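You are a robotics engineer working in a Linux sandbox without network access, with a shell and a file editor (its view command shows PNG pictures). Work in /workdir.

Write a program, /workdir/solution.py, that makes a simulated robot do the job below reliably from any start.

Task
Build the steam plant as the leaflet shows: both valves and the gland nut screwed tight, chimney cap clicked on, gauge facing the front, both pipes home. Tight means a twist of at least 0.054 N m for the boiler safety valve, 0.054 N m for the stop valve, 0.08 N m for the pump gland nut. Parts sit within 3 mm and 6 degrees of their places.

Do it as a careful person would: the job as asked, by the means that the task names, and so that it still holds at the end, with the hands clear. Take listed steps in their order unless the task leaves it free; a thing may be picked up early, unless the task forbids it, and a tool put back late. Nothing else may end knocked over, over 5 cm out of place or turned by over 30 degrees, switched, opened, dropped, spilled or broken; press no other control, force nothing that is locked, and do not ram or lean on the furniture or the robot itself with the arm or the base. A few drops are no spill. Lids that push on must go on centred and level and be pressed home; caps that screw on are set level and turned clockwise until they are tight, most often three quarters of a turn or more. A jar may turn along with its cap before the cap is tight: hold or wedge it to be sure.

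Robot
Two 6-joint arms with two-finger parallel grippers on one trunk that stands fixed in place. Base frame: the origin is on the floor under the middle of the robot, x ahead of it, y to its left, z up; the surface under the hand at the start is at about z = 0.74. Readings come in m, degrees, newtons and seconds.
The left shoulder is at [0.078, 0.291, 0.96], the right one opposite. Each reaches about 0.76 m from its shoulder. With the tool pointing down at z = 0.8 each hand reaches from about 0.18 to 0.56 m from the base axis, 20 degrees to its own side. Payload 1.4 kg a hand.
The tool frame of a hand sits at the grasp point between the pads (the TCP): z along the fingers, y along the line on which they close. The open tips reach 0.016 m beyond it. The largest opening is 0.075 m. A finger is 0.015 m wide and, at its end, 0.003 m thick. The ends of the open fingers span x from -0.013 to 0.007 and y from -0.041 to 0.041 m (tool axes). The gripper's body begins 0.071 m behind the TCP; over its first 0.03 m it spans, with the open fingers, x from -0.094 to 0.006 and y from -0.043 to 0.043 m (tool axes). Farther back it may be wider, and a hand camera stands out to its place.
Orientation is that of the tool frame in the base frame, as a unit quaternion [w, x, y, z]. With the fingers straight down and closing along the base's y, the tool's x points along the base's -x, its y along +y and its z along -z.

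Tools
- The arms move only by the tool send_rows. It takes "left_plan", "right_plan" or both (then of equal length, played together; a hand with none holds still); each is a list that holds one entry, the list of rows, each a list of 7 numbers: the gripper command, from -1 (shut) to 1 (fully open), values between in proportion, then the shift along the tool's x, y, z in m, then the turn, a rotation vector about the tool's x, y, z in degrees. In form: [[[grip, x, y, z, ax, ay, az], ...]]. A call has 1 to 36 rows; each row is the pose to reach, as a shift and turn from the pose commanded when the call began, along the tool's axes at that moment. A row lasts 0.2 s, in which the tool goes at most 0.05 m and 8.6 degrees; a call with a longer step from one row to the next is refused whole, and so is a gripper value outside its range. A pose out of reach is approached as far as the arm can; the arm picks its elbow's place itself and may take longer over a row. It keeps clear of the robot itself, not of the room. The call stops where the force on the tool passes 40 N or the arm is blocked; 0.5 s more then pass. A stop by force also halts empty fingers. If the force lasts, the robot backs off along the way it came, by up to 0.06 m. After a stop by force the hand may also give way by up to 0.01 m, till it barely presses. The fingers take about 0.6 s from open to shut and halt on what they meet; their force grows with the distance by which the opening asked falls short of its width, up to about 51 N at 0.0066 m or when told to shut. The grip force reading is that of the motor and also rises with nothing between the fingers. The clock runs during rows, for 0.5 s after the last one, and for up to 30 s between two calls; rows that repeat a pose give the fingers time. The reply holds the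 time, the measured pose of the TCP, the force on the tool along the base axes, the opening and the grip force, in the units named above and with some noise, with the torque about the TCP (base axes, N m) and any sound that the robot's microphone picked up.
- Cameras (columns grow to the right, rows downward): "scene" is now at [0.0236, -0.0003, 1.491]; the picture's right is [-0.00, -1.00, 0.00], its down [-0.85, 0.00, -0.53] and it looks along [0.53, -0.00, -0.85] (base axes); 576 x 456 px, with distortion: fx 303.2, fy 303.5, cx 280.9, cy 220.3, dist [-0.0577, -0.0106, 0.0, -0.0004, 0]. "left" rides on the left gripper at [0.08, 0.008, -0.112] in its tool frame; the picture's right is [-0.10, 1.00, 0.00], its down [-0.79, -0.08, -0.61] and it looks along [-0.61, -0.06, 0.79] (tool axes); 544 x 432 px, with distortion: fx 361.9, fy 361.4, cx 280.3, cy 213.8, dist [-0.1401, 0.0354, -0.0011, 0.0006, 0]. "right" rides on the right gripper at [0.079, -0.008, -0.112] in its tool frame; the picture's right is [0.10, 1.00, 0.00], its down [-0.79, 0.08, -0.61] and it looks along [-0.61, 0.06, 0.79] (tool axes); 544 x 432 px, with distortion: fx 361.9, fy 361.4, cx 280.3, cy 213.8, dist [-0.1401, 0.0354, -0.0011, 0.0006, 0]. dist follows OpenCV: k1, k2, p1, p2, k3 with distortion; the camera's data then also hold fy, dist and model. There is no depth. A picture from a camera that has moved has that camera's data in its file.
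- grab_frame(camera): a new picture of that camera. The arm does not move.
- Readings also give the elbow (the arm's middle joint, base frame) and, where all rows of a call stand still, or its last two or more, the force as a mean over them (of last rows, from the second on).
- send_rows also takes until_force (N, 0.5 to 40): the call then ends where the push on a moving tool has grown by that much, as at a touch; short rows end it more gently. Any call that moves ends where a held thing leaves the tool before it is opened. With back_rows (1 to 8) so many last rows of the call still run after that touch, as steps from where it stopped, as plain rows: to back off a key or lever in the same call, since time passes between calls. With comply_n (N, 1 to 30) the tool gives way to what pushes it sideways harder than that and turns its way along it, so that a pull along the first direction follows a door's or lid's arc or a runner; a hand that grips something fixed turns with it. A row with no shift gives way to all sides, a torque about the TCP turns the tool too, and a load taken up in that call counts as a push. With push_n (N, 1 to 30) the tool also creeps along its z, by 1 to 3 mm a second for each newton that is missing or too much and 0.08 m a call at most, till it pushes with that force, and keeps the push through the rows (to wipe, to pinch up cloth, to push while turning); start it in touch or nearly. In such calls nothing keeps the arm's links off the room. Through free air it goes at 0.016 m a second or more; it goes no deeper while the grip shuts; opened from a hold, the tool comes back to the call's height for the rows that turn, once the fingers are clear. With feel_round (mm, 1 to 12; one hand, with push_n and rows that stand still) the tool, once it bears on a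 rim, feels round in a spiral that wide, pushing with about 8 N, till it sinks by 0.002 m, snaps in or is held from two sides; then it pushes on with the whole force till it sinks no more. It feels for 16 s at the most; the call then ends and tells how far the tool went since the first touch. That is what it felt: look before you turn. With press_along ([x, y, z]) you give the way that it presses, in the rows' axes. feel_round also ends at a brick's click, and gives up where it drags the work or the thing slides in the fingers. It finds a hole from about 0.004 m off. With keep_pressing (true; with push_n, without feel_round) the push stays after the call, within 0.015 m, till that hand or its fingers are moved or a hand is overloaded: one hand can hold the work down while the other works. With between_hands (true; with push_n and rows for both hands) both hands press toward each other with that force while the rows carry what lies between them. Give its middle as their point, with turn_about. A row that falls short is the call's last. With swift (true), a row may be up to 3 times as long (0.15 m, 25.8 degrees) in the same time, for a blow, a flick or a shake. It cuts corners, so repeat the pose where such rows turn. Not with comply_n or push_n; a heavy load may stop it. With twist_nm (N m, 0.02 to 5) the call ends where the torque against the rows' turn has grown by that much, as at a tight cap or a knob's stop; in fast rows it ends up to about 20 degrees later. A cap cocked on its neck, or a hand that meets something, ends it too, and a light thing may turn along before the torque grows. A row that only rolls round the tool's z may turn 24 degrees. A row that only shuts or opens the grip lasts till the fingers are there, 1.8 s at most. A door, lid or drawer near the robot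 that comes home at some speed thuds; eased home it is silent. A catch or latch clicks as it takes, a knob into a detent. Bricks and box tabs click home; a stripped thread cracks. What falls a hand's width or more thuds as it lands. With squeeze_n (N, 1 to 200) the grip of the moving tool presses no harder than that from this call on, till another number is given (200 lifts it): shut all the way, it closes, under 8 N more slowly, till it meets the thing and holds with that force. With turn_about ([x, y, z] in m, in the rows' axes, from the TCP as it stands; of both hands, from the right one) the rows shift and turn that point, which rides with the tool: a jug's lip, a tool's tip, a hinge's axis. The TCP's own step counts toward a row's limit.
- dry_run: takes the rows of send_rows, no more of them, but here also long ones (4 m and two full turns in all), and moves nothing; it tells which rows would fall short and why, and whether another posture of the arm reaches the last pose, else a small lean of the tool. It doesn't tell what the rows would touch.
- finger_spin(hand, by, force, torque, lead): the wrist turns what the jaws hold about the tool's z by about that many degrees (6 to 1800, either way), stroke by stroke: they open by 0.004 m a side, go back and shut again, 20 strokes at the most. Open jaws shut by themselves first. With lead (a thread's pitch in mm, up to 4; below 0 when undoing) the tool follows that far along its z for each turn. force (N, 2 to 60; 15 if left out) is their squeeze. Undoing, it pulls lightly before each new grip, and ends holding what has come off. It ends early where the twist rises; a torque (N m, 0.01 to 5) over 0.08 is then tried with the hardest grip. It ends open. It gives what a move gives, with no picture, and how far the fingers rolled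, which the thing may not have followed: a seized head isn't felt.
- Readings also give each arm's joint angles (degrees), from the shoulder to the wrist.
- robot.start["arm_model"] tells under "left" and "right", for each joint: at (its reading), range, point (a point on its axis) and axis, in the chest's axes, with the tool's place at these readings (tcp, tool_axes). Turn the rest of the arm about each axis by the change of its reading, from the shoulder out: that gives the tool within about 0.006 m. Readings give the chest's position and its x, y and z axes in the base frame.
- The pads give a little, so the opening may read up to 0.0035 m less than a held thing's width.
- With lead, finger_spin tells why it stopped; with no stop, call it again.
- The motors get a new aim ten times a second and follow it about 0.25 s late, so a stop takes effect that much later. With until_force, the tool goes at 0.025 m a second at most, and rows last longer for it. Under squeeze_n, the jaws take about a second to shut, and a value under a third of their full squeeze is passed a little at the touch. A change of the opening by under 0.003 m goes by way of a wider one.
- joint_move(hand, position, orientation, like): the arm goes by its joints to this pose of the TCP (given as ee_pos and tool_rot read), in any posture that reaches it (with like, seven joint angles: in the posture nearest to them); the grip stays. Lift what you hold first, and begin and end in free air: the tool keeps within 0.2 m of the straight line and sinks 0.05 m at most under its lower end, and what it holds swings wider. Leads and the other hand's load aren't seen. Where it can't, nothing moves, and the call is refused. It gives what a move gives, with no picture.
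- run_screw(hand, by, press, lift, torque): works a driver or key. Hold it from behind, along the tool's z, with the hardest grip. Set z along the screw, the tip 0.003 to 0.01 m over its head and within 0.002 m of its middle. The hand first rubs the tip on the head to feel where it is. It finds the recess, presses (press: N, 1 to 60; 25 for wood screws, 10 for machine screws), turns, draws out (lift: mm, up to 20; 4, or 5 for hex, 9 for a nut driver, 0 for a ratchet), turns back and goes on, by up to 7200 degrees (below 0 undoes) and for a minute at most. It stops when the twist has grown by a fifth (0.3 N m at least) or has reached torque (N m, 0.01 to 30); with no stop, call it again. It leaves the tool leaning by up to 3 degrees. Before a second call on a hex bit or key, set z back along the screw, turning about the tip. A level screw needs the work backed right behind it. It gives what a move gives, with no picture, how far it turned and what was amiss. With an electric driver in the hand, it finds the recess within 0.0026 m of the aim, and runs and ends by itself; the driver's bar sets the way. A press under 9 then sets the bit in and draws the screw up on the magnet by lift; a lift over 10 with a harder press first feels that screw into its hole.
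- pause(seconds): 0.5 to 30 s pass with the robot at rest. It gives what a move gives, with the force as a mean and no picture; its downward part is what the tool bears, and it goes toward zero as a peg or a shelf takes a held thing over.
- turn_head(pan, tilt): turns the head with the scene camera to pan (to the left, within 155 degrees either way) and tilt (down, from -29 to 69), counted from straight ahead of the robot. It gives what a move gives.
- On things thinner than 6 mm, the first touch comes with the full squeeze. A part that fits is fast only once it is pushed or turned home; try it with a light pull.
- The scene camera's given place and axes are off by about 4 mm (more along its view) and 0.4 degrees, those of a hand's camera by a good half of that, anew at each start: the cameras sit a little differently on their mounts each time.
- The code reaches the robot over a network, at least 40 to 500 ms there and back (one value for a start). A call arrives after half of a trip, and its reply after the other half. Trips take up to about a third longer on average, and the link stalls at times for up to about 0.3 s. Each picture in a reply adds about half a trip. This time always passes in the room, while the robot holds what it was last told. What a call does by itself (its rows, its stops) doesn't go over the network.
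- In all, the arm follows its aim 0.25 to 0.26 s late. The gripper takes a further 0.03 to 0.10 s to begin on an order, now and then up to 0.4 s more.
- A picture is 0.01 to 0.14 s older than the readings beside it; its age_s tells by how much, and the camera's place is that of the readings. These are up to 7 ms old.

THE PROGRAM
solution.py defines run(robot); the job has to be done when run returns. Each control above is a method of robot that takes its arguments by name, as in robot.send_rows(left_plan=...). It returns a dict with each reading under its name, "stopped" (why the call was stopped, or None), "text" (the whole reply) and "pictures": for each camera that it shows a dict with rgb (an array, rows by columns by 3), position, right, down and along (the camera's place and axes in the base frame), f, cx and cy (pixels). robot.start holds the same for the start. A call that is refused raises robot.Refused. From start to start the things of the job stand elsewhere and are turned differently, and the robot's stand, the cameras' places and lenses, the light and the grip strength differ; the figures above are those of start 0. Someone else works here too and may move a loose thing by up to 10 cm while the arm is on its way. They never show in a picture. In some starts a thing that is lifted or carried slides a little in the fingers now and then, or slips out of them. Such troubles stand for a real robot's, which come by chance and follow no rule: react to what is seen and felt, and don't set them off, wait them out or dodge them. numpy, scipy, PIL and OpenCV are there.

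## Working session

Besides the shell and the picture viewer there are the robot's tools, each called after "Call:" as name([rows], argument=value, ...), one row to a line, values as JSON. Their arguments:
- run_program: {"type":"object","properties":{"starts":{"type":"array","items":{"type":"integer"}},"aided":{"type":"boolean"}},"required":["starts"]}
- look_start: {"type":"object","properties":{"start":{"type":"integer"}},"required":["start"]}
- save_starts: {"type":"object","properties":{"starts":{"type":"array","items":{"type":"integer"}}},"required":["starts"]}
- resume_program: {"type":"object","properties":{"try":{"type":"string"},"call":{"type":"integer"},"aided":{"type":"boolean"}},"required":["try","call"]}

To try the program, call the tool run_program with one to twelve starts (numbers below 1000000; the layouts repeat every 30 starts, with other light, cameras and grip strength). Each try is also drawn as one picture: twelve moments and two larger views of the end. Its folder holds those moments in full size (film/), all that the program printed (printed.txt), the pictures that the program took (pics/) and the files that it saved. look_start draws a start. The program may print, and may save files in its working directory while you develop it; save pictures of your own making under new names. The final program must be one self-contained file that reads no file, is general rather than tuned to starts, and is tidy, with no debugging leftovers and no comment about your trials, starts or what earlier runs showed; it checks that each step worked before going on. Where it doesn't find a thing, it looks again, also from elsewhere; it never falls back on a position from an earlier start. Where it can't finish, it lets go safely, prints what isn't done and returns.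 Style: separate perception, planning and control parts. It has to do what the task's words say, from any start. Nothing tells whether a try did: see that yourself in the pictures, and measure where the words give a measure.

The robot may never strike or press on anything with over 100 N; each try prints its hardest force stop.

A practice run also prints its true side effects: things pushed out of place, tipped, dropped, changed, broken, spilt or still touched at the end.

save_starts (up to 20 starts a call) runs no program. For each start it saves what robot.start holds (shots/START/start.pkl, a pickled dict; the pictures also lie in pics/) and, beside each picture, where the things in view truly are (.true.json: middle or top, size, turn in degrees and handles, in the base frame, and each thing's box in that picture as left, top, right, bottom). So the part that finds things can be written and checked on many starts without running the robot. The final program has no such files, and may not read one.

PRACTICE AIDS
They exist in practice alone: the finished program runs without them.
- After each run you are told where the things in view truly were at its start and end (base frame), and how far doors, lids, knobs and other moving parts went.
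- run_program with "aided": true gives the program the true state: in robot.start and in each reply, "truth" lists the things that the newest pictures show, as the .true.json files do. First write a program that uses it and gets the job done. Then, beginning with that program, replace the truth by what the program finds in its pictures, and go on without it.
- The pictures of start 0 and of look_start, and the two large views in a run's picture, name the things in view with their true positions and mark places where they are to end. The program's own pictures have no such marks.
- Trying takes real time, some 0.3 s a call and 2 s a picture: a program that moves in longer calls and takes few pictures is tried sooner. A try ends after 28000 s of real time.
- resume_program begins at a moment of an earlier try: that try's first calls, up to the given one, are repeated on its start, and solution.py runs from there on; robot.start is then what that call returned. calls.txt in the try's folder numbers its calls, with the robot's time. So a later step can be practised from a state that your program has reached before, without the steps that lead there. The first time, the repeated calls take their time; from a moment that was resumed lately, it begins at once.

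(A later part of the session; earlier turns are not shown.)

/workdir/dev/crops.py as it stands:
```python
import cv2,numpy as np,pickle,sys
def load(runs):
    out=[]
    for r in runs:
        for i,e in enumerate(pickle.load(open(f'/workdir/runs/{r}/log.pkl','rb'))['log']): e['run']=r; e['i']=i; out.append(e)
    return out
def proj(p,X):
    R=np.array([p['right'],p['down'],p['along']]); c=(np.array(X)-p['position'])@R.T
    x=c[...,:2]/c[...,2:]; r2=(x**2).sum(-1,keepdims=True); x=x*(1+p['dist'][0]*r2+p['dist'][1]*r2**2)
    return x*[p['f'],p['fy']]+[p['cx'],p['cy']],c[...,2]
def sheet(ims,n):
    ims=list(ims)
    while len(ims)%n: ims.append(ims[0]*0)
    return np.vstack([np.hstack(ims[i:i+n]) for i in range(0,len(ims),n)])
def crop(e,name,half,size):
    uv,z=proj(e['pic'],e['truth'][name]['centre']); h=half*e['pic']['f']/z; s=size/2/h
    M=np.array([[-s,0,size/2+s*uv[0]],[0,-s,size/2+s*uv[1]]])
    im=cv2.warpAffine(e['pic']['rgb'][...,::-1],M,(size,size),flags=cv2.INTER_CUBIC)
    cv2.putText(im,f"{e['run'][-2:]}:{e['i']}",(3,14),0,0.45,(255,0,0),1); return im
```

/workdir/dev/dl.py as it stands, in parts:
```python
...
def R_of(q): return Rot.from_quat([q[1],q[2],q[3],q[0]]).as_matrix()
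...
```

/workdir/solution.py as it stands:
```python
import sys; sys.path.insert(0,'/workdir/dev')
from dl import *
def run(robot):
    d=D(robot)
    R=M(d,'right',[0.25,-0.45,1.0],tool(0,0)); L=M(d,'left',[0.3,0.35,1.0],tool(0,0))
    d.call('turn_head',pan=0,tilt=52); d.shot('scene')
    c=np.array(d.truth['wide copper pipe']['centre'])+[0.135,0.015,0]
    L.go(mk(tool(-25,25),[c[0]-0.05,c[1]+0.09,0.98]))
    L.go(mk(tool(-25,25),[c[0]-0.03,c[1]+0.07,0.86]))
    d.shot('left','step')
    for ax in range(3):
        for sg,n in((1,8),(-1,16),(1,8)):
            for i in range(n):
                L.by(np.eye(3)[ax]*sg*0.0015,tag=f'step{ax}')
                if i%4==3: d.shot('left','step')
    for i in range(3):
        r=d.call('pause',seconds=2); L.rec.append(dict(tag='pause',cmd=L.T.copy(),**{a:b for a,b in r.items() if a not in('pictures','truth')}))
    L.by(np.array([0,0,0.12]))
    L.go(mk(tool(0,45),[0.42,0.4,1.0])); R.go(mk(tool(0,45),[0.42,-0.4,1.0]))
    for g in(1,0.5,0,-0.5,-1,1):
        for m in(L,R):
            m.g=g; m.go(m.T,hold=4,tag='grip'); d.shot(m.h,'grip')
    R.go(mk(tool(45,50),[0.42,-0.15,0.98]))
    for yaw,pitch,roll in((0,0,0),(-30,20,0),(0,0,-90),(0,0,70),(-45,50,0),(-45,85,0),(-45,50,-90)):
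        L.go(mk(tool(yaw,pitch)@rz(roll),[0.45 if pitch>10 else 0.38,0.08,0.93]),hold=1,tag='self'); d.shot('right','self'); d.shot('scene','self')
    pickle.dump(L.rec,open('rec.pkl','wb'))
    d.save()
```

View /tmp/a.png

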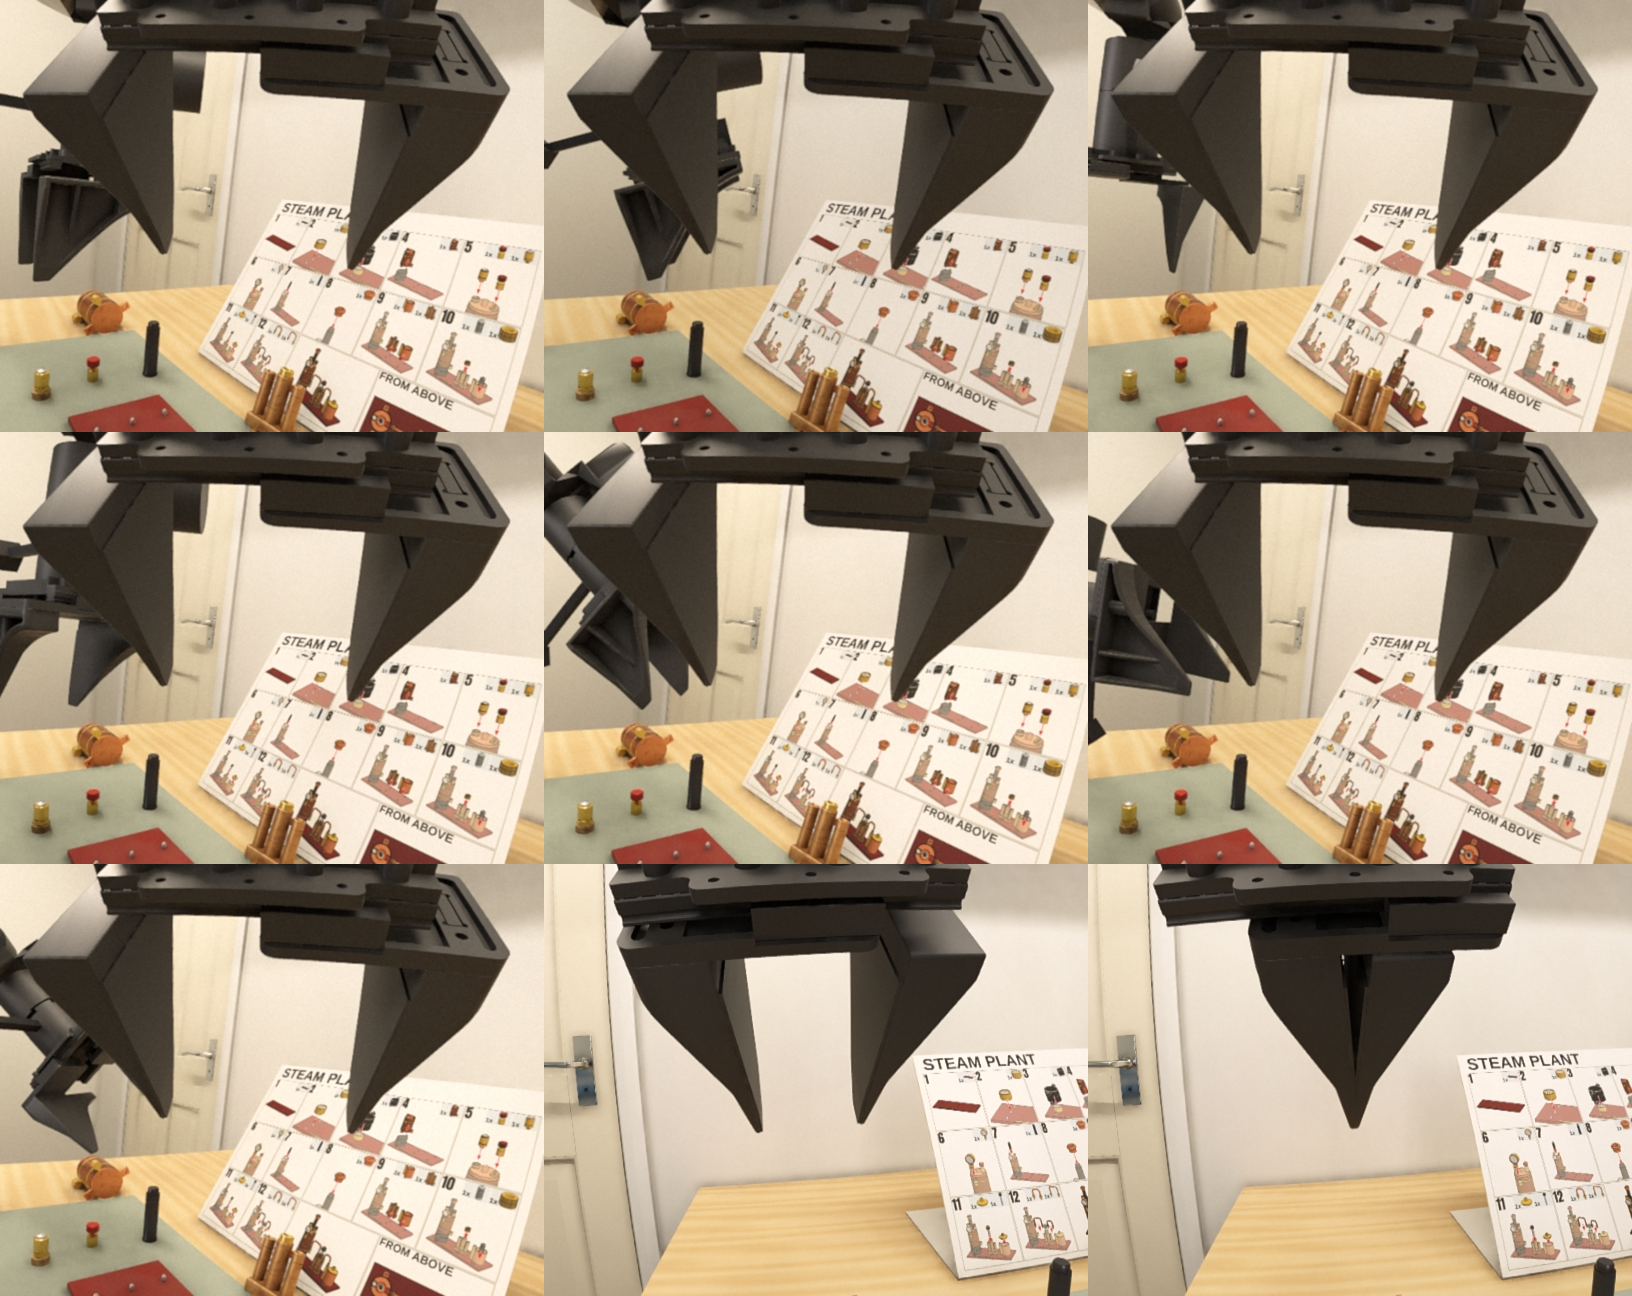

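```bash
mkdir -p /workdir/src; cd /workdir; cat > src/00_geometry.py <<'E'
"""Builds the model steam plant with two arms.

Perception fits solid models of the parts to the edges in the pictures.
Planning searches grasps, regrasps and clear paths with a model of the arms.
Control servos a held part onto its seat, watched by both hand cameras.
"""
import itertools
from dataclasses import dataclass, field

import cv2
import numpy as np
from scipy.spatial import ConvexHull, cKDTree
from scipy.spatial.transform import Rotation

cv2.setNumThreads(1)

# =============================================================================
# Geometry
# =============================================================================

MM = 1e-3
DEG = np.pi / 180
X_AXIS, Y_AXIS, UP = np.eye(3)


def unit(v):
    v = np.asarray(v, float)
    return v / np.maximum(np.linalg.norm(v, axis=-1, keepdims=True), 1e-12)


def cross(a, b):
    a, b = np.asarray(a), np.asarray(b)
    return np.stack([a[..., 1] * b[..., 2] - a[..., 2] * b[..., 1],
                     a[..., 2] * b[..., 0] - a[..., 0] * b[..., 2],
                     a[..., 0] * b[..., 1] - a[..., 1] * b[..., 0]], -1)


def dot(a, b):
    return np.einsum("...i,...i->...", a, b)


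def rotation(vector):
    return cv2.Rodrigues(np.asarray(vector, float))[0]


def rotation_vector(matrix):
    return Rotation.from_matrix(matrix).as_rotvec()


def pose(rot=None, at=(0, 0, 0)):
    out = np.eye(4)
    if rot is not None:
        out[:3, :3] = rot
    out[:3, 3] = at
    return out


def shift(x=0.0, y=0.0, z=0.0):
    return pose(at=(x, y, z))


def turn(axis, angle, about=(0, 0, 0)):
    rot = rotation(np.asarray(axis, float) * angle)
    return pose(rot, about - rot @ np.asarray(about, float))


def inverse(frame):
    rot = frame[:3, :3].T
    return pose(rot, -rot @ frame[:3, 3])


def carry(frame, points):
    return np.asarray(points) @ frame[:3, :3].T + frame[:3, 3]


def twist_to_pose(twist):
    return pose(rotation(twist[3:]), twist[:3])


def twist_between(a, b):
    """The shift and turn that lead from pose a to pose b, in a's axes."""
    step = inverse(a) @ b
    return np.r_[step[:3, 3], rotation_vector(step[:3, :3])]


def blend(a, b, share):
    return a @ twist_to_pose(twist_between(a, b) * share)


def angle_between(a, b):
    return np.arccos(np.clip(dot(unit(a), unit(b)), -1, 1))


def align(a, b):
    """The least rotation that takes direction a to direction b."""
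    axis = cross(a, b)
    if np.linalg.norm(axis) < 1e-9:
        axis = basis(a)[:, 0]
    return rotation(unit(axis) * angle_between(a, b))


def basis(z):
    z = unit(z)
    x = X_AXIS if abs(z[0]) < 0.9 else Y_AXIS
    x = unit(x - z * (x @ z))
    return np.stack([x, cross(z, x), z], 1)


def heading(vector):
    return np.arctan2(vector[1], vector[0])


def wrap(angle):
    return (angle + np.pi) % (2 * np.pi) - np.pi


def tool_rotation(yaw, pitch, roll=0.0):
    """Fingers down, then leant by pitch toward the heading yaw, then rolled."""
    return (rotation(UP * yaw) @ rotation(-Y_AXIS * pitch) @ np.diag([-1.0, 1.0, -1.0])
            @ rotation(UP * roll))

E
cat > src/10_shape.py <<'E'

# =============================================================================
# Solid models
# =============================================================================

EDGE_STEP = 1.2 * MM
SKIN_STEP = 2.5 * MM
CREASE_WEIGHT = 0.5


def midpoints(length, step, most=60):
    count = int(np.clip(round(length / step), 1, most))
    return (np.arange(count) + 0.5) / count


class Shape:
    """A solid of turned and convex pieces, given in mm, sampled for seeing and touching."""

    def __init__(self, edge_step=EDGE_STEP, skin_step=SKIN_STEP):
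        self.edge_step, self.skin_step = edge_step, skin_step
        self.blocks = []
        self._cones, self._edges, self._limbs, self._skin = [], [], [], []

    def turned(self, material, profile, at=(0, 0, 0), axis=UP, crease=CREASE_WEIGHT):
        """A body of revolution; the (radius, height) profile runs counter-clockwise."""
        profile, origin, axes = np.array(profile, float) * MM, np.array(at) * MM, basis(axis)
        runs = np.diff(profile, axis=0)
        normals = unit(np.stack([runs[:, 1], -runs[:, 0]], 1))

        def ring(radius, step):
            angle = 2 * np.pi * midpoints(max(2 * np.pi * radius, 8 * step), step, 90)
            return np.outer(np.cos(angle), axes[:, 0]) + np.outer(np.sin(angle), axes[:, 1])

        for (r0, z0), (r1, z1), (nr, nz) in zip(profile, profile[1:], normals):
            if abs(z1 - z0) < 1e-5:
                z1 = z0 + 1e-5
            self._cones.append(np.r_[origin + axes[:, 2] * z0, axes[:, 2], z1 - z0, r0, r1])
            length = np.hypot(r1 - r0, z1 - z0)
            for share in midpoints(length, self.skin_step):
                r, z = r0 + (r1 - r0) * share, z0 + (z1 - z0) * share
                out = ring(r, self.skin_step)
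                self._add_skin(origin + out * r + axes[:, 2] * z, out * nr + axes[:, 2] * nz,
                               material)
            if nr > 0.3:
                for share in midpoints(length, self.edge_step):
                    r, z = r0 + (r1 - r0) * share, z0 + (z1 - z0) * share
                    self._limbs.append(np.r_[origin + axes[:, 2] * z, axes[:, 2], r, nr, nz])
        for i, (r, z) in enumerate(profile):
            if r > 0:
                before, after = normals[max(i - 1, 0)], normals[min(i, len(normals) - 1)]
                sharp = before @ after < 0.65 or i in (0, len(profile) - 1)
                out = ring(r, self.edge_step)
                self._add_edge(origin + out * r + axes[:, 2] * z, cross(axes[:, 2], out),
                               out * before[0] + axes[:, 2] * before[1],
                               out * after[0] + axes[:, 2] * after[1], crease * sharp)
        return self

    def rod(self, material, radius, low, high, **place):
        return self.turned(material, [(0, low), (radius, low), (radius, high), (0, high)], **place)

    def tube(self, material, radius, bore, low, high, floor=None, **place):
        """A rod bored from the top, down to its floor or right through."""
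        wall = [(radius, low), (radius, high), (bore, high)]
        if floor is None:
            return self.turned(material, [(bore, low)] + wall + [(bore, low)], **place)
        return self.turned(material, [(0, low)] + wall + [(bore, floor), (0, floor)], **place)

    def bent(self, material, radius, path):
        for a, b in zip(path, path[1:]):
            run = np.subtract(b, a)
            self.turned(material, [(radius, 0), (radius, np.linalg.norm(run))], at=a,
                        axis=unit(run), crease=0)
        return self

    def convex(self, material, corners, crease=CREASE_WEIGHT):
        corners = np.array(corners, float) * MM
        hull = ConvexHull(corners)
        self.blocks.append((np.unique(hull.equations.round(6), axis=0), corners))
        for i, (face, others) in enumerate(zip(hull.simplices, hull.neighbors)):
            normal = hull.equations[i, :3]
            a, b, c = corners[face]
            u, v = np.meshgrid(midpoints(np.linalg.norm(b - a), self.skin_step, 120),
                               midpoints(np.linalg.norm(c - a), self.skin_step, 120))
            keep = u + v <= 1
            inside = a + np.outer(u[keep], b - a) + np.outer(v[keep], c - a)
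            self._add_skin(np.vstack([inside, a, b, c]), normal, material)
            for k, j in enumerate(others):
                other = hull.equations[j, :3]
                if j > i and normal @ other < 0.9999:
                    p, q = corners[np.sort(np.delete(face, k))]
                    share = midpoints(np.linalg.norm(q - p), self.edge_step, 120)
                    self._add_edge(p + np.outer(share, q - p), unit(q - p), normal, other,
                                   crease * (normal @ other < 0.3))
        return self

    def box(self, material, x, y, z, **look):
        return self.convex(material, list(itertools.product(x, y, z)), **look)

    def mark(self, radius, at, axis=UP, weight=CREASE_WEIGHT):
        """A circle drawn on the surface, such as the rim of a small hole."""
        axes = basis(axis)
        angle = 2 * np.pi * midpoints(2 * np.pi * radius * MM, self.edge_step * 0.8)
        out = np.outer(np.cos(angle), axes[:, 0]) + np.outer(np.sin(angle), axes[:, 1])
        self._add_edge((at + out * radius) * MM, cross(axes[:, 2], out), axes[:, 2], axes[:, 2],
                       weight)
        return self

    def _add_edge(self, points, tangent, before, after, crease):
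        columns = [np.broadcast_to(v, points.shape) for v in (points, tangent, before, after)]
        self._edges.append(np.c_[np.hstack(columns), np.full(len(points), crease)])

    def _add_skin(self, points, normal, material):
        self._skin.append(np.c_[points, np.broadcast_to(normal, points.shape),
                                np.full(len(points), material)])

    def done(self):
        self.cones = np.array(self._cones).reshape(-1, 9)
        self.limbs = np.array(self._limbs).reshape(-1, 9)
        self.edges = np.vstack(self._edges)
        skin = np.vstack(self._skin)
        self.skin, self.skin_normal, self.material = skin[:, :3], skin[:, 3:6], skin[:, 6].astype(int)
        every = np.vstack([self.skin, self.edges[:, :3]])
        self.hull = every[ConvexHull(every).vertices]
        self.low, self.high = every.min(0), every.max(0)
        self.middle = (self.low + self.high) / 2
        self.radius = np.linalg.norm(every - self.middle, axis=1).max()
        return self

    def outline(self, eye):
        """Edges that face an eye: points, tangents, outward normals, weights, silhouette flags."""
        points, tangent = self.edges[:, :3], self.edges[:, 3:6]
        before, after = self.edges[:, 6:9], self.edges[:, 9:12]
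        sight = eye - points
        front_a, front_b = dot(before, sight) > 0, dot(after, sight) > 0
        rim = front_a ^ front_b
        weight = np.where(rim, 1.0, self.edges[:, 12] * front_a)
        groups = [(points, tangent, unit(before + after), weight, rim)]
        if len(self.limbs):
            centre, axis = self.limbs[:, :3], self.limbs[:, 3:6]
            radius, nr, nz = self.limbs[:, 6:].T
            height = dot(eye - centre, axis)
            flat = eye - centre - axis * height[:, None]
            cosine = (nr * radius - nz * height) / (nr * np.linalg.norm(flat, axis=1) + 1e-9)
            sine = np.sqrt(np.maximum(1 - cosine ** 2, 0))
            flat = unit(flat)
            for side in (1, -1):
                out = flat * cosine[:, None] + cross(axis, flat) * (side * sine)[:, None]
                groups.append((centre + out * radius[:, None],
                               axis * nr[:, None] - out * nz[:, None],
                               out * nr[:, None] + axis * nz[:, None],
                               1.0 * (sine > 0.05), np.ones(len(sine), bool)))
        return [np.concatenate(column) for column in zip(*groups)]

    def hides(self, points, eye):
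        """Which of the points the solid hides from an eye (all in its own frame)."""
        hidden = np.zeros(len(points), bool)
        ray = points - eye
        reach = np.clip(ray @ (self.middle - eye) / dot(ray, ray), 0, 1)
        near = np.linalg.norm(eye + ray * reach[:, None] - self.middle, axis=1) < self.radius
        if not near.any():
            return hidden
        ray = ray[near]
        hit = np.zeros(len(ray), bool)
        for planes, _ in self.blocks:
            rate = ray @ planes[:, :3].T
            when = -(planes[:, :3] @ eye + planes[:, 3]) / np.where(abs(rate) < 1e-12, 1e-12, rate)
            enter = np.where(rate < 0, when, 0).max(1)
            hit |= enter < np.where(rate >= 0, when, 1).min(1).clip(max=1)
        if len(self.cones):
            offset, axis = eye - self.cones[:, :3], self.cones[:, 3:6]
            length, r0, r1 = self.cones[:, 6:].T
            slope, z0, rise = (r1 - r0) / length, dot(offset, axis), ray @ axis.T
            r = r0 + slope * z0
            a = dot(ray, ray)[:, None] - rise ** 2 * (1 + slope ** 2)
            b = ray @ offset.T - rise * (z0 + r * slope)
            square = b * b - a * (dot(offset, offset) - z0 ** 2 - r ** 2)
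            root = np.sqrt(np.maximum(square, 0))
            for sign in (1, -1):
                when = (sign * root - b) / np.where(abs(a) < 1e-15, 1e-15, a)
                share = (z0 + rise * when) / length
                hit |= ((square > 0) & (when > 0) & (when < 1) & (share >= 0) & (share <= 1)).any(1)
        hidden[near] = hit
        return hidden

E
cat > src/12_parts.py <<'E'

# Each part's frame: z up from its lowest face, x to the plant's right, y to its back.

(BRASS, COPPER, BRONZE, LAGGING, BLACK, STEEL, MESH, WHITE, RED, ENAMEL, WOOD, MAT,
 TABLE) = range(13)


def add_lugs(shape, material, hole, reach, low, high, half_width, bore):
    for side in (1, -1):
        shape.box(material, (-half_width, half_width), (side * (reach - 17), side * reach),
                  (low, high))
        if bore:
            shape.mark(bore, (0, side * hole, high), weight=1.0)


def add_pin(shape, x, y, z, radius=2.0, height=6.0):
    shape.turned(STEEL, [(radius, 0), (radius, height - 2), (radius / 2, height), (0, height)],
                 at=(x, y, z), crease=0)


def board_shape(half_x=360, half_y=150, top=9):
    return Shape(6 * MM, 15 * MM).box(MAT, (-half_x, half_x), (-half_y, half_y), (0, top)).done()


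def bedplate_shape(half_x=140, half_y=55, top=8, boiler_x=-100, pump_x=0, tank_x=92, y0=0,
                   boiler_pin=36, pump_pin=19, tank_pin=32):
    shape = Shape(3 * MM, 5 * MM).box(ENAMEL, (-half_x, half_x), (-half_y, half_y), (0, top))
    shape.edge_step, shape.skin_step = 0.8 * MM, SKIN_STEP
    add_pin(shape, boiler_x, y0, top)
    for x, y in (boiler_x, boiler_pin), (pump_x, pump_pin), (tank_x, tank_pin):
        add_pin(shape, x, y0 + y, top)
        add_pin(shape, x, y0 - y, top)
    return shape.done()


def holder_shape(radius=9, bore=3.7, top=12):
    return Shape().tube(WOOD, radius, bore, 0, top, floor=3).done()


def burner_shape(radius=17, face=14.5, top=17.5):
    shape = Shape().turned(BRASS, [(0, 0), (radius, 0), (radius, top), (face, top)])
    return shape.turned(WHITE, [(face, top), (0, top)], crease=0).done()


def firebox_shape(radius=28, bore=24.5, top=46, hole=36, reach=43, lug=5, half_width=7.5):
    shape = Shape().tube(BLACK, radius, bore, 0, top, crease=0.3)
    add_lugs(shape, BLACK, hole, reach, 0, lug, half_width, 0)
    add_lugs(shape, BLACK, hole, reach, top - lug, top, half_width, 0)
    for side in (1, -1):
        add_pin(shape, 0, side * hole, top)
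    return shape.done()


def boiler_shape(radius=27.5, foot=4, band_a=21, band_b=63, band=4, rim=80, shoulder=84, crown=88,
                 hole=36, reach=43, lug=4, half_width=7, spigot=6, spigot_top=100,
                 bush_x=-19, bush=7.5, bush_top=95, stud_x=19, stud=3, stud_top=99, boss=6,
                 boss_top=91, cup=7, cup_bore=4.5, pipe_x=37, pipe_low=0, pipe_top=17,
                 gauge_y=-36, gauge_low=60, gauge_top=78):
    shape = Shape().turned(COPPER, [(0, 0), (radius, 0), (radius, foot)], crease=0.3)
    heights = [foot, band_a, band_a + band, band_b, band_b + band, rim]
    for i, (low, high) in enumerate(zip(heights, heights[1:])):
        shape.turned(BRASS if i % 2 else LAGGING, [(radius, low), (radius, high)], crease=i % 2)
    shape.turned(COPPER, [(radius, rim), (radius, shoulder), (spigot, crown),
                          (spigot, spigot_top - 1.5), (spigot - 1.5, spigot_top), (0, spigot_top)])
    add_lugs(shape, COPPER, hole, reach, 0, lug, half_width, 2.6)
    shape.tube(BRONZE, bush, 4.5, shoulder, bush_top, floor=crown, at=(bush_x, 0, 0))
    shape.rod(BRONZE, boss, shoulder, boss_top, at=(stud_x, 0, 0))
    shape.rod(BRASS, stud, boss_top, stud_top, at=(stud_x, 0, 0))
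    shape.tube(BRASS, cup, cup_bore, pipe_low, pipe_top, floor=pipe_low + 6, at=(pipe_x, 0, 0))
    shape.tube(BRASS, cup, cup_bore, gauge_low, gauge_top, floor=gauge_low + 6, at=(0, gauge_y, 0))
    return shape.done()


def safety_valve_shape(thread=3.2, seat=9, nut=7.8, nut_top=13.5, body=7.5, body_top=28, cap=5.5,
                       top=31):
    shape = Shape().turned(BRASS, [(0, 0), (thread - 1, 0), (thread, 1), (thread, seat), (nut, seat),
                                   (nut, nut_top), (body, nut_top + 0.5), (body, body_top),
                                   (cap, body_top + 1)])
    return shape.turned(STEEL, [(cap, body_top + 1), (cap, top - 1), (0, top)]).done()


def stop_valve_shape(body=6.5, body_top=14, stem=2.5, wheel=8, wheel_low=21, top=29):
    shape = Shape().turned(BRASS, [(0, 0), (body, 0), (body, body_top), (stem, body_top + 2)])
    shape.turned(COPPER, [(stem, body_top + 2), (stem, wheel_low)], crease=0)
    return shape.turned(RED, [(0, wheel_low), (wheel - 1, wheel_low), (wheel, wheel_low + 1),
                              (wheel, top - 1), (wheel - 1, top), (0, top)]).done()


def add_union(shape, x, tip, seat, nut, nut_top):
    shape.turned(BRASS, [(0, 0), (tip - 1.2, 0), (tip, 2), (tip, seat), (nut, seat), (nut, nut_top),
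                         (0, nut_top)], at=(x, 0, 0), crease=0.3)


def gauge_shape(tip=2.8, seat=9, nut=5.2, nut_top=17, stem=2.2, centre=39, case=15, bezel=16,
                dial=13.5, front=7, back=7):
    shape = Shape()
    add_union(shape, 0, tip, seat, nut, nut_top)
    shape.turned(COPPER, [(stem, nut_top), (stem, centre - case)], crease=0)
    place = dict(at=(0, 0, centre), axis=-Y_AXIS)
    shape.turned(BRASS, [(0, -back), (case, -back), (case, front - 3), (bezel, front - 2),
                         (bezel, front), (dial, front)], **place)
    return shape.turned(WHITE, [(dial, front), (0, front)], crease=0.5, **place).done()


def chimney_shape(radius=9, shoulder=64, spigot=6.5, top=74):
    return Shape().turned(BLACK, [(6.4, 12), (6.4, 0), (radius, 0), (radius, shoulder),
                                  (spigot, shoulder), (spigot, top - 1.5), (spigot - 1.5, top),
                                  (0, top)], crease=0.2).done()


def cap_shape(skirt=10, flare=8, brim=14, brim_low=11, brim_high=13, crown=11, bore=7.5, top=16):
    return Shape().turned(COPPER, [(bore, 0), (skirt, 0), (skirt, flare), (brim, brim_low),
                                   (brim, brim_high), (crown, top), (bore, top), (bore, 0)]).done()


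def pump_shape(half_x=26, half_y=10, base=12, hole=19, reach=26, lug=4, half_width=6.5, barrel=9.5,
               barrel_top=64, neck=8, neck_bore=5.5, top=73, column=6.5, column_x=20.5,
               column_top=62, column_bore=4.3):
    shape = Shape().box(BRONZE, (-half_x, half_x), (-half_y, half_y), (0, base))
    add_lugs(shape, BRONZE, hole, reach, 0, lug, half_width, 2.6)
    shape.rod(BRONZE, barrel, base, barrel_top)
    shape.tube(BRASS, neck, neck_bore, barrel_top, top, floor=barrel_top + 1)
    for side in (1, -1):
        shape.tube(BRONZE, column, column_bore, base, column_top, floor=column_top - 10,
                   at=(side * column_x, 0, 0))
    return shape.done()


def tank_shape(radius=25, bore=23, top=56, hole=32, reach=39, lug=4, half_width=7, column=6.7,
               column_x=-33, column_low=2, column_top=62, column_bore=4.3):
    shape = Shape().tube(COPPER, radius, bore, 0, top, floor=3)
    add_lugs(shape, COPPER, hole, reach, 0, lug, half_width, 2.6)
    return shape.tube(BRASS, column, column_bore, column_low, column_top, floor=column_top - 10,
                      at=(column_x, 0, 0)).done()


def strainer_shape(radius=9, foot=5, head=35, shoulder=39, knob=3, neck=42, top=44):
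    shape = Shape().turned(STEEL, [(5, 6), (5, 0), (radius, 0), (radius, foot)], crease=0.2)
    shape.turned(MESH, [(radius, foot), (radius, head)], crease=0)
    return shape.turned(STEEL, [(radius, head), (radius, shoulder), (knob, neck), (knob, top),
                                (0, top)], crease=0.2).done()


def nut_shape(radius=12, bore=5.8, top=16):
    return Shape().tube(BRASS, radius, bore, 0, top).done()


def lid_shape(plug=22, seat=6, radius=25, rim=8, knob=7, neck=15, top=27):
    return Shape().turned(BRASS, [(0, 0), (plug, 0), (plug, seat), (radius, seat), (radius, rim),
                                  (knob, neck), (knob, top - 1.5), (knob - 1.5, top),
                                  (0, top)]).done()


def ram_shape(rod=4.5, neck=65, waist=8, knob=12, knob_low=70, knob_high=78, brow=8.5, brow_z=84,
              top=86):
    shape = Shape().turned(STEEL, [(0, 0), (rod, 0), (rod, neck)])
    return shape.turned(BLACK, [(0, neck), (waist, neck), (knob, knob_low), (knob, knob_high),
                                (brow, brow_z), (0, top)], crease=0).done()


def pipe_shape(half_span, top, tip=2.8, seat=9, nut=5.2, nut_top=17, radius=3, bend=11):
    shape = Shape()
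    arc = [(half_span - bend + bend * np.cos(a), 0, top - radius - bend + bend * np.sin(a))
           for a in np.linspace(0, np.pi / 2, 5)]
    leg = [(half_span, 0, nut_top)] + arc
    shape.bent(COPPER, radius, leg + [(-x, y, z) for x, y, z in leg[::-1]])
    for side in (1, -1):
        add_union(shape, side * half_span, tip, seat, nut, nut_top)
    return shape.done()


def wide_pipe_shape(half_span=25, top=61, bend=11, radius=3, nut=5.2, nut_top=17):
    return pipe_shape(half_span, top, bend=bend, radius=radius, nut=nut, nut_top=nut_top)


def narrow_pipe_shape(half_span=18, top=49, bend=11, radius=3, nut=5.2, nut_top=17):
    return pipe_shape(half_span, top, bend=bend, radius=radius, nut=nut, nut_top=nut_top)

E
cat > src/20_fit.py <<'E'

# =============================================================================
# Perception: fitting poses to picture edges
# =============================================================================

def information(position, angle):
    """Inverse covariance of a pose from standard deviations, single or by axis."""
    spread = np.r_[np.broadcast_to(position, 3), np.broadcast_to(angle, 3)]
    return np.diag(spread ** -2.0)


class Frame:
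    """A pose relative to a parent frame. With a prior it is free to move in a fit."""

    def __init__(self, local, parent=None):
        self.local, self.parent = np.array(local), parent
        self.prior = self.info = None

    @property
    def world(self):
        return self.local if self.parent is None else self.parent.world @ self.local

    def chain(self):
        return [self] + (self.parent.chain() if self.parent else [])

    def loosen(self, info, prior=None):
        self.prior, self.info = (self.local.copy() if prior is None else prior), info
        return self


class Body(Frame):
    def __init__(self, name, shape, local, parent=None):
        super().__init__(local, parent)
        self.name, self.shape = name, shape

    @property
    def middle(self):
        return carry(self.world, self.shape.middle)


class View(Frame):
    """A picture with the pose of its camera (x right, y down, z along the view)."""

    def __init__(self, picture, local, parent=None):
        super().__init__(local, parent)
        self.image = cv2.GaussianBlur(np.float32(picture["rgb"]), (0, 0), 0.6)
        self.size = np.array(self.image.shape[1::-1])
        self.focal = np.array([picture["f"], picture.get("fy", picture["f"])])
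        self.centre = np.array([picture["cx"], picture["cy"]])
        self.lens = np.array(picture.get("dist", np.zeros(5)), float)
        self.grain = np.median(abs(np.diff(self.image[::3], axis=1))) * 1.5 + 0.3
        self.screens = []

    def pixels(self, points):
        """Picture positions of points given in the camera's frame."""
        flat = points[..., :2] / np.maximum(points[..., 2:], 1e-3)
        x, y = flat[..., 0], flat[..., 1]
        k1, k2, p1, p2, _ = self.lens
        r2 = np.minimum(x * x + y * y, 2.0)
        gain = 1 + r2 * (k1 + k2 * r2)
        bent = np.stack([x * gain + 2 * p1 * x * y + p2 * (r2 + 2 * x * x),
                         y * gain + 2 * p2 * x * y + p1 * (r2 + 2 * y * y)], -1)
        return bent * self.focal + self.centre

    def project(self, points):
        return self.pixels(carry(inverse(self.world), points))

    def rays(self, pixels):
        matrix = np.array([[self.focal[0], 0, self.centre[0]], [0, self.focal[1], self.centre[1]],
                           [0, 0, 1]])
        flat = cv2.undistortPoints(np.float64(pixels).reshape(-1, 1, 2), matrix, self.lens)[:, 0]
        return unit(np.c_[flat, np.ones(len(flat))]) @ self.world[:3, :3].T

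    def on_level(self, pixels, height):
        eye, rays = self.world[:3, 3], self.rays(pixels)
        return eye + rays * ((height - eye[2]) / np.minimum(rays[:, 2], -1e-3))[:, None]

    def contains(self, pixels, margin=3):
        return ((pixels > margin) & (pixels < self.size - 1 - margin)).all(-1)

    def sample(self, pixels):
        grid = np.float32(pixels).reshape(-1, pixels.shape[-2], 2)
        values = cv2.remap(self.image, grid, None, cv2.INTER_LINEAR, borderMode=cv2.BORDER_REPLICATE)
        return values.reshape(pixels.shape[:-1] + (3,))

    def sees(self, points, bodies):
        """Which world points are in the picture and hidden by none of the bodies."""
        local = carry(inverse(self.world), points)
        seen = (local[:, 2] > 0.03) & self.contains(self.pixels(local))
        for body in list(bodies) + self.screens:
            if not seen.any():
                break
            to_body = inverse(body.world)
            index = np.flatnonzero(seen)
            seen[index] = ~body.shape.hides(carry(to_body, points[index]),
                                            carry(to_body, self.world[:3, 3]))
        return seen


COLOUR_AXES = np.float32([[0.33, 0.34, 0.33], [0.9, -0.9, 0], [0.4, 0.4, -0.8]]).T
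PROFILE_STEP = 0.5


class Outline:
    """The visible edges of one body in one view, and their matches in the picture."""

    def __init__(self, view, body, others=(), spacing=2.0):
        self.view, self.body = view, body
        world = body.world
        eye = carry(inverse(world), view.world[:3, 3])
        points, tangent, normal, weight, rim = body.shape.outline(eye)
        index = np.flatnonzero(weight > 0)
        cell = np.c_[view.project(carry(world, points[index])) // spacing,
                     np.linalg.norm(points[index] - eye, axis=1) // (4 * MM)].astype(np.int64)
        order = np.argsort(-weight[index], kind="stable")
        keys = (cell @ [1 << 40, 1 << 20, 1])[order]
        index = index[order[np.unique(keys, return_index=True)[1]]]
        probes = points[index] + 0.3 * MM * (normal[index] + unit(eye - points[index]))
        self.index = index[view.sees(carry(world, probes), {body, *others})]
        self.points, self.tangent = points[self.index], tangent[self.index]
        self.normal, self.weight, self.rim = normal[self.index], weight[self.index], rim[self.index]

    def __len__(self):
        return len(self.points)

    def place(self):
        """Projects the edges: their pixels and the directions across them, outward."""
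        to_camera = inverse(self.view.world) @ self.body.world
        self.camera_points = carry(to_camera, self.points)
        self.pixels = self.view.pixels(self.camera_points)
        along, out = (self.view.pixels(self.camera_points + 1e-4 * v @ to_camera[:3, :3].T)
                      - self.pixels for v in (self.tangent, self.normal))
        self.along = unit(along)
        self.across = self.along[:, ::-1] * [1, -1]
        self.across *= np.where(dot(self.across, out) < 0, -1, 1)[:, None]

    def search(self, reach):
        """Finds the edges in the picture within reach of each model edge, with their strength."""
        self.place()
        steps = np.arange(-reach - 2, reach + 2.01, PROFILE_STEP)
        line = self.pixels[:, None] + self.across[:, None] * steps[:, None]
        colour = sum(self.view.sample(line + side * self.along[:, None]) for side in (-1, 0, 1)) / 3
        colour = colour @ COLOUR_AXES
        change = np.linalg.norm(colour[:, 3:] - colour[:, :-3], axis=2) / 1.5
        light = (colour[:, 3:, 0] + colour[:, :-3, 0]) / 2
        left, mid, right = change[:, :-2], change[:, 1:-1], change[:, 2:]
        peak = (mid > left) & (mid >= right)
        centre = (steps[3:] + steps[:-3])[1:-1] / 2
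        self.offsets = centre + PROFILE_STEP * 0.5 * (left - right) / np.minimum(
            left - 2 * mid + right, -1e-6) * peak
        ratio = mid / (2.0 * self.view.grain + 0.035 * light[:, 1:-1])
        self.strength = peak * ratio ** 3 / (1 + ratio ** 3) * (1 + 0.25 * np.log1p(ratio))
        self.anchor, self.direction = self.pixels, self.across

    def match(self, spread):
        """Soft assignment: the miss of each edge in pixels, and how much it counts."""
        self.place()
        miss = self.offsets - dot(self.pixels - self.anchor, self.direction)[:, None]
        chance = self.strength * np.exp(-0.5 * (miss / spread) ** 2)
        total = chance.sum(1) + 1e-9
        mean = (chance * miss).sum(1) / total
        scatter = np.maximum((chance * miss ** 2).sum(1) / total - mean ** 2, 0)
        return mean, self.weight * total / (total + 0.2) / (1 + 2 * scatter / spread ** 2)

    def gradient(self):
        """How each edge's pixel offset changes as its point moves in the world."""
        point = self.camera_points
        flat = point[:, :2] / point[:, 2:]
        r2 = dot(flat, flat)[:, None]
        k1, k2 = self.view.lens[:2]
        across = self.direction * self.view.focal
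        across = (across * (1 + r2 * (k1 + k2 * r2))
                  + 2 * (k1 + 2 * k2 * r2) * flat * dot(flat, across)[:, None])
        return (np.c_[across, -dot(across, flat)] / point[:, 2:]) @ self.view.world[:3, :3].T

    def support(self, spread=0.9):
        """The share of the edges that the picture bears out."""
        if len(self) < 5:
            return 0.0
        self.search(2)
        found = np.minimum(self.strength, 1) * np.exp(-0.5 * (self.offsets / spread) ** 2)
        return float(np.average(found.max(1), weights=self.weight ** 2))


EDGE_NOISE = 1.2


def normal_equations(outlines, free, spread):
    count = 6 * len(free)
    matrix, vector = np.zeros((count, count)), np.zeros(count)
    for outline in outlines:
        miss, weight = outline.match(spread)
        gradient, world = outline.gradient(), carry(outline.body.world, outline.points)
        jacobian = np.zeros((len(miss), count))
        moved, watching = outline.body.chain(), outline.view.chain()
        for i, frame in enumerate(free):
            sign = (frame in moved) - (frame in watching)
            if sign:
                place = frame.world
                local = gradient @ place[:3, :3]
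                jacobian[:, 6 * i:6 * i + 6] = sign * np.c_[
                    local, cross(carry(inverse(place), world), local)]
        weighted = jacobian.T * (weight / (EDGE_NOISE ** 2 + spread ** 2))
        matrix += weighted @ jacobian
        vector += weighted @ miss
    for i, frame in enumerate(free):
        block = slice(6 * i, 6 * i + 6)
        matrix[block, block] += frame.info
        vector[block] -= frame.info @ twist_between(frame.prior, frame.local)
    return matrix, vector


def fit(pairs, free, others=(), spreads=(4, 2, 1, 0.7), rounds=4):
    """Moves the free frames till the bodies' edges meet the pictures' edges.

    Returns the outlines by (view, body) and each free frame's covariance."""
    matrix, outlines = np.eye(6 * len(free)), {}
    for stage, spread in enumerate(spreads):
        if stage in (0, len(spreads) - 2):
            outlines = {pair: Outline(*pair, others) for pair in pairs}
        seen = [outline for outline in outlines.values() if len(outline) > 4]
        for outline in seen:
            outline.search(np.ceil(2.5 * spread + 1))
        for _ in range(rounds):
            matrix, vector = normal_equations(seen, free, spread)
            step = np.linalg.solve(matrix, vector).reshape(-1, 6)
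            for frame, twist in zip(free, step):
                frame.local = frame.local @ twist_to_pose(1.3 * twist)
    covariance = np.linalg.inv(matrix)
    return outlines, [covariance[6 * i:6 * i + 6, 6 * i:6 * i + 6] for i in range(len(free))]

E
cat > dev/build.py <<'E'
import glob,sys
def source(skip=()):
    return '\n'.join(open(f).read().rstrip('\n')+'\n' for f in sorted(glob.glob('/workdir/src/*.py')))
if __name__=='__main__':
    open('/workdir/dev/S.py','w').write(source())
    if len(sys.argv)>1: open('/workdir/solution.py','w').write(source())
E
python3 dev/build.py
cat > dev/viz.py <<'E'
import os; os.environ.setdefault('OPENBLAS_NUM_THREADS','1')
from S import *
import S
from crops import load,sheet
np.set_printoptions(precision=2,suppress=True,linewidth=200)
NAMES={'gas burner':'burner','firebox':'firebox','upright boiler':'boiler','tall chimney':'chimney','small boiler gauge':'gauge','feed pump':'pump','pump ram':'ram','copper feed tank':'tank','water strainer':'strainer','feed tank lid':'lid','wide copper pipe':'wide_pipe','narrow copper pipe':'narrow_pipe','boiler safety valve':'safety_valve','stop valve':'stop_valve','copper chimney cap':'cap','pump gland nut':'nut'}
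def cam_pose(p):
    u,_,vt=np.linalg.svd(np.array([p['right'],p['down'],p['along']]).T); return pose(u@vt,p['position'])
def draw(view,outlines,centre=None,half=None,size=400,color=(0,255,0),flip=True,rgb=None,label=''):
    if centre is None: uv=view.size/2; s=size/view.size[0]; shape=(size,int(size*view.size[1]/view.size[0]))
    else:
        uv=view.project(centre); z=carry(inverse(view.world),centre)[2]; s=size/2/(half*view.focal[0]/z); shape=(size,size)
    if flip: s=-s
    M=np.array([[s,0,shape[0]/2-s*uv[0]],[0,s,shape[1]/2-s*uv[1]]])
    src=np.uint8(view.image.clip(0,255)) if rgb is None else rgb
    im=cv2.warpAffine(np.ascontiguousarray(src[...,::-1]),M,shape,flags=cv2.INTER_CUBIC)
    for o in outlines:
        if not len(o): continue
        o.place()
        for p,r in zip(o.pixels@M[:,:2].T+M[:,2],o.rim):
            cv2.circle(im,(int(p[0]*16),int(p[1]*16)),8,color if r else (255,255,0),-1,cv2.LINE_AA,4)
    cv2.putText(im,label,(3,14),0,0.45,(255,0,0),1)
    return im
def truth_pose(t,shape):
    R=rotation(UP*t['yaw']*DEG); return pose(R,np.array(t['centre'])-R@shape.middle)
E
cat > /tmp/t.py <<'E'
import sys,time; sys.path.insert(0,'/workdir/dev')
from viz import *
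L=load(['008_start15','008_start16','008_start24','008_start21','009_start0'])
ims=[]
for e in L:
    if e['tag']=='' and e['cam']=='scene' or (e['tag'] in('bedM',) and e['i'] in(69,42) ):
        v=View(e['pic'],cam_pose(e['pic'])); c=np.array(L[[x['run'] for x in L].index(e['run'])]['truth']['wide copper pipe']['centre'])
        R=rotation(-UP*90*DEG)
        b=Body('board',board_shape(),pose(R,[c[0]+.1,c[1]+.015,.74])); p=Body('bed',bedplate_shape(),pose(R,[c[0]+.135,c[1]+.015,.749]))
        o=[Outline(v,x,[b,p]) for x in(b,p)]
        ims.append(draw(v,o,p.middle,0.42 if e['cam']=='scene' else 0.17,700,flip=e['cam']!='scene')[150:550])
cv2.imwrite('/tmp/a.png',sheet(ims[:6],2))
E
python3 /tmp/t.py
```

```text
(no output)
```

View /tmp/a.png

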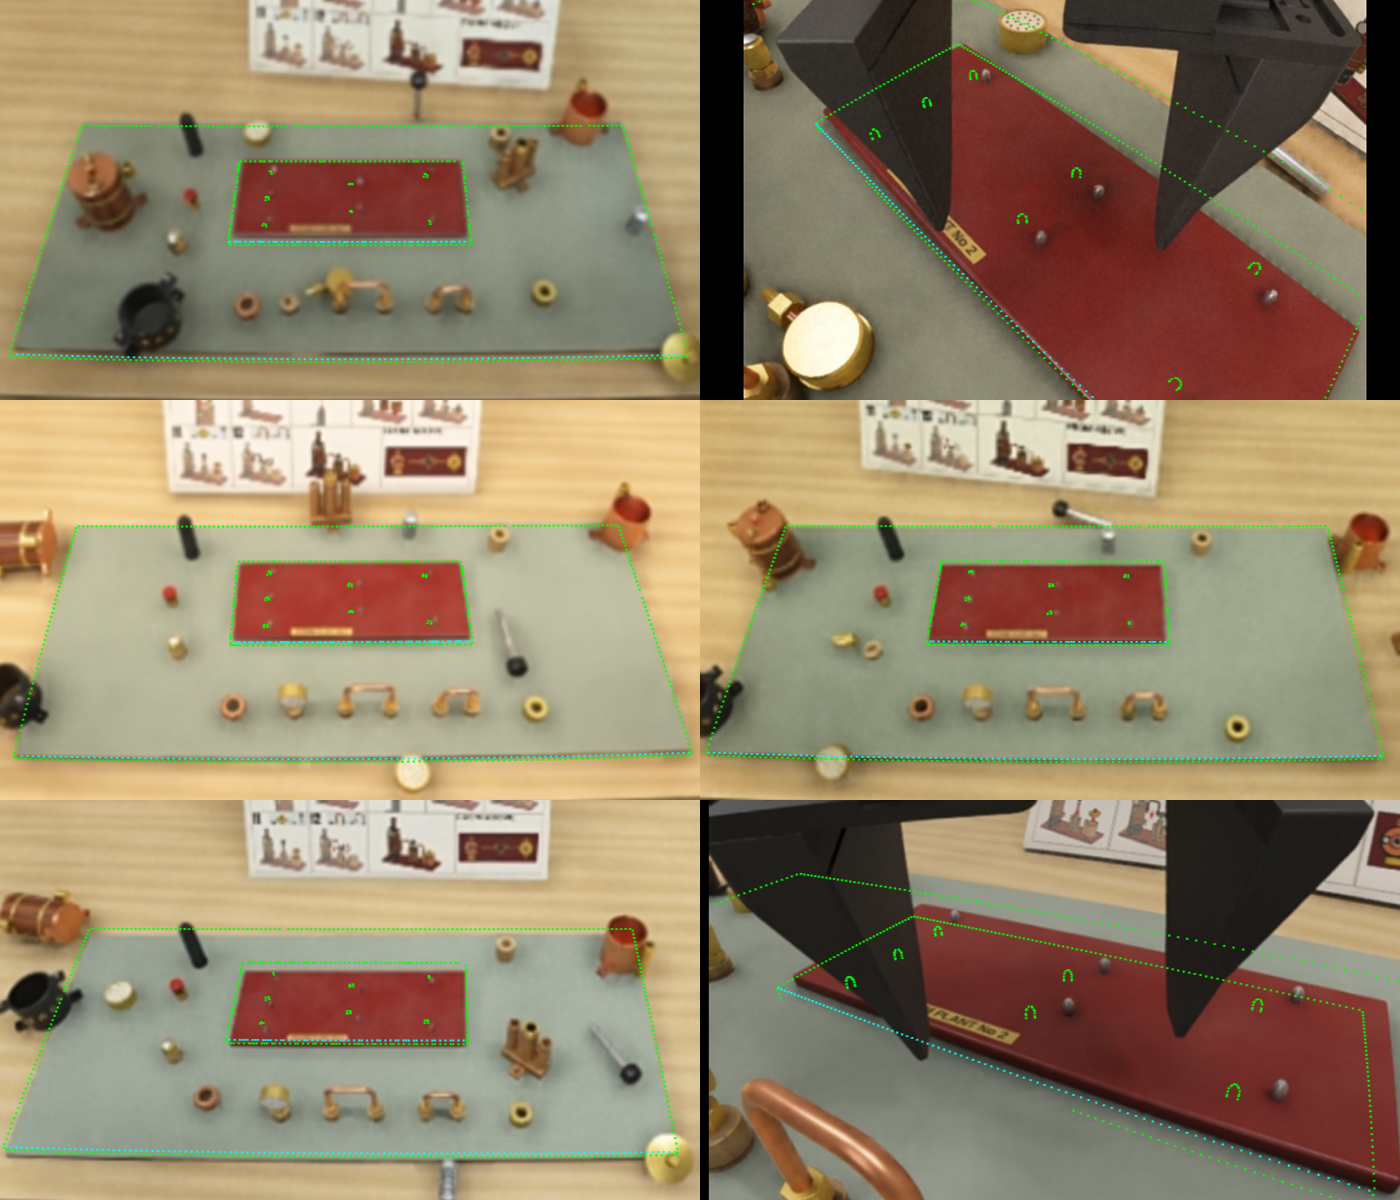

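```bash
cd /workdir; cat > /tmp/t.py <<'E'
import sys,time; sys.path.insert(0,'/workdir/dev')
from viz import *
from dl import R_of
L=load(['009_start16'])
G=[e for e in L if e['tag']=='grip']
for h in('left','right'):
    Ms=[inverse(pose(R_of(e['state'][h+'_tool_rot']),e['state'][h+'_ee_pos']))@cam_pose(e['pic']) for e in load(['008_start16','008_start21']) if e['cam']==h]
    print(h,np.mean([m[:3,3] for m in Ms],0)*1e3,np.degrees(Rotation.from_matrix([m[:3,:3] for m in Ms]).mean().as_rotvec()))
    globals()['M'+h]=pose(Rotation.from_matrix([m[:3,:3] for m in Ms]).mean().as_matrix(),np.mean([m[:3,3] for m in Ms],0))
    print(np.round(globals()['M'+h],5).tolist())
def rect(e,f,ur,vr,s=4.5):
    v=View(e['pic'],globals()['M'+e['cam']])
    U,V=np.meshgrid(np.arange(*ur,1/s),np.arange(*vr,1/s))
    im=np.uint8(255*(v.sample(v.project(f(U,V)*MM)).clip(0,255)/255)**0.55)[...,::-1].copy()
    for u in range(ur[0],ur[1],10):
        cv2.line(im,(int((u-ur[0])*s),0),(int((u-ur[0])*s),999),(0,200,0),1); cv2.putText(im,str(u),(int((u-ur[0])*s),12),0,0.35,(0,0,255),1)
    for u in range(vr[0],vr[1],10):
        cv2.line(im,(0,int((u-vr[0])*s)),(999,int((u-vr[0])*s)),(0,200,0),1); cv2.putText(im,str(u),(0,int((u-vr[0])*s)),0,0.35,(0,0,255),1)
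    return im
print([e['state'][e['cam']+'_finger_gap'] for e in G])
a=[rect(G[i],lambda U,V:np.stack([U*0+6,U,V],-1),(-80,80),(-90,20)) for i in(0,8)]
b=[rect(G[i],lambda U,V:np.stack([U,U*0+sg*37.5,V],-1),(-110,50),(-90,20)) for i,sg in((0,-1),(1,1))]
cv2.imwrite('/tmp/a.png',sheet(a+b,2))
E
python3 /tmp/t.py
```

```text
left [  80.      7.48 -111.73] [-28.43 -31.39  91.78]
[[-0.09781, -0.78698, -0.60917, 0.08], [0.9952, -0.07714, -0.06014, 0.00748], [0.00034, -0.61213, 0.79076, -0.11173], [0.0, 0.0, 0.0, 1.0]]
right [  78.47   -7.4  -112.75] [-30.58 -27.75  81.12]
[[0.09706, -0.7868, -0.60953, 0.07847], [0.99528, 0.0768, 0.05935, -0.0074], [0.00011, -0.61241, 0.79054, -0.11275], [0.0, 0.0, 0.0, 1.0]]
[0.075, 0.075, 0.056, 0.056, 0.0381, 0.0381, 0.019, 0.019, 0.0, 0.0, 0.0749, 0.075]
```

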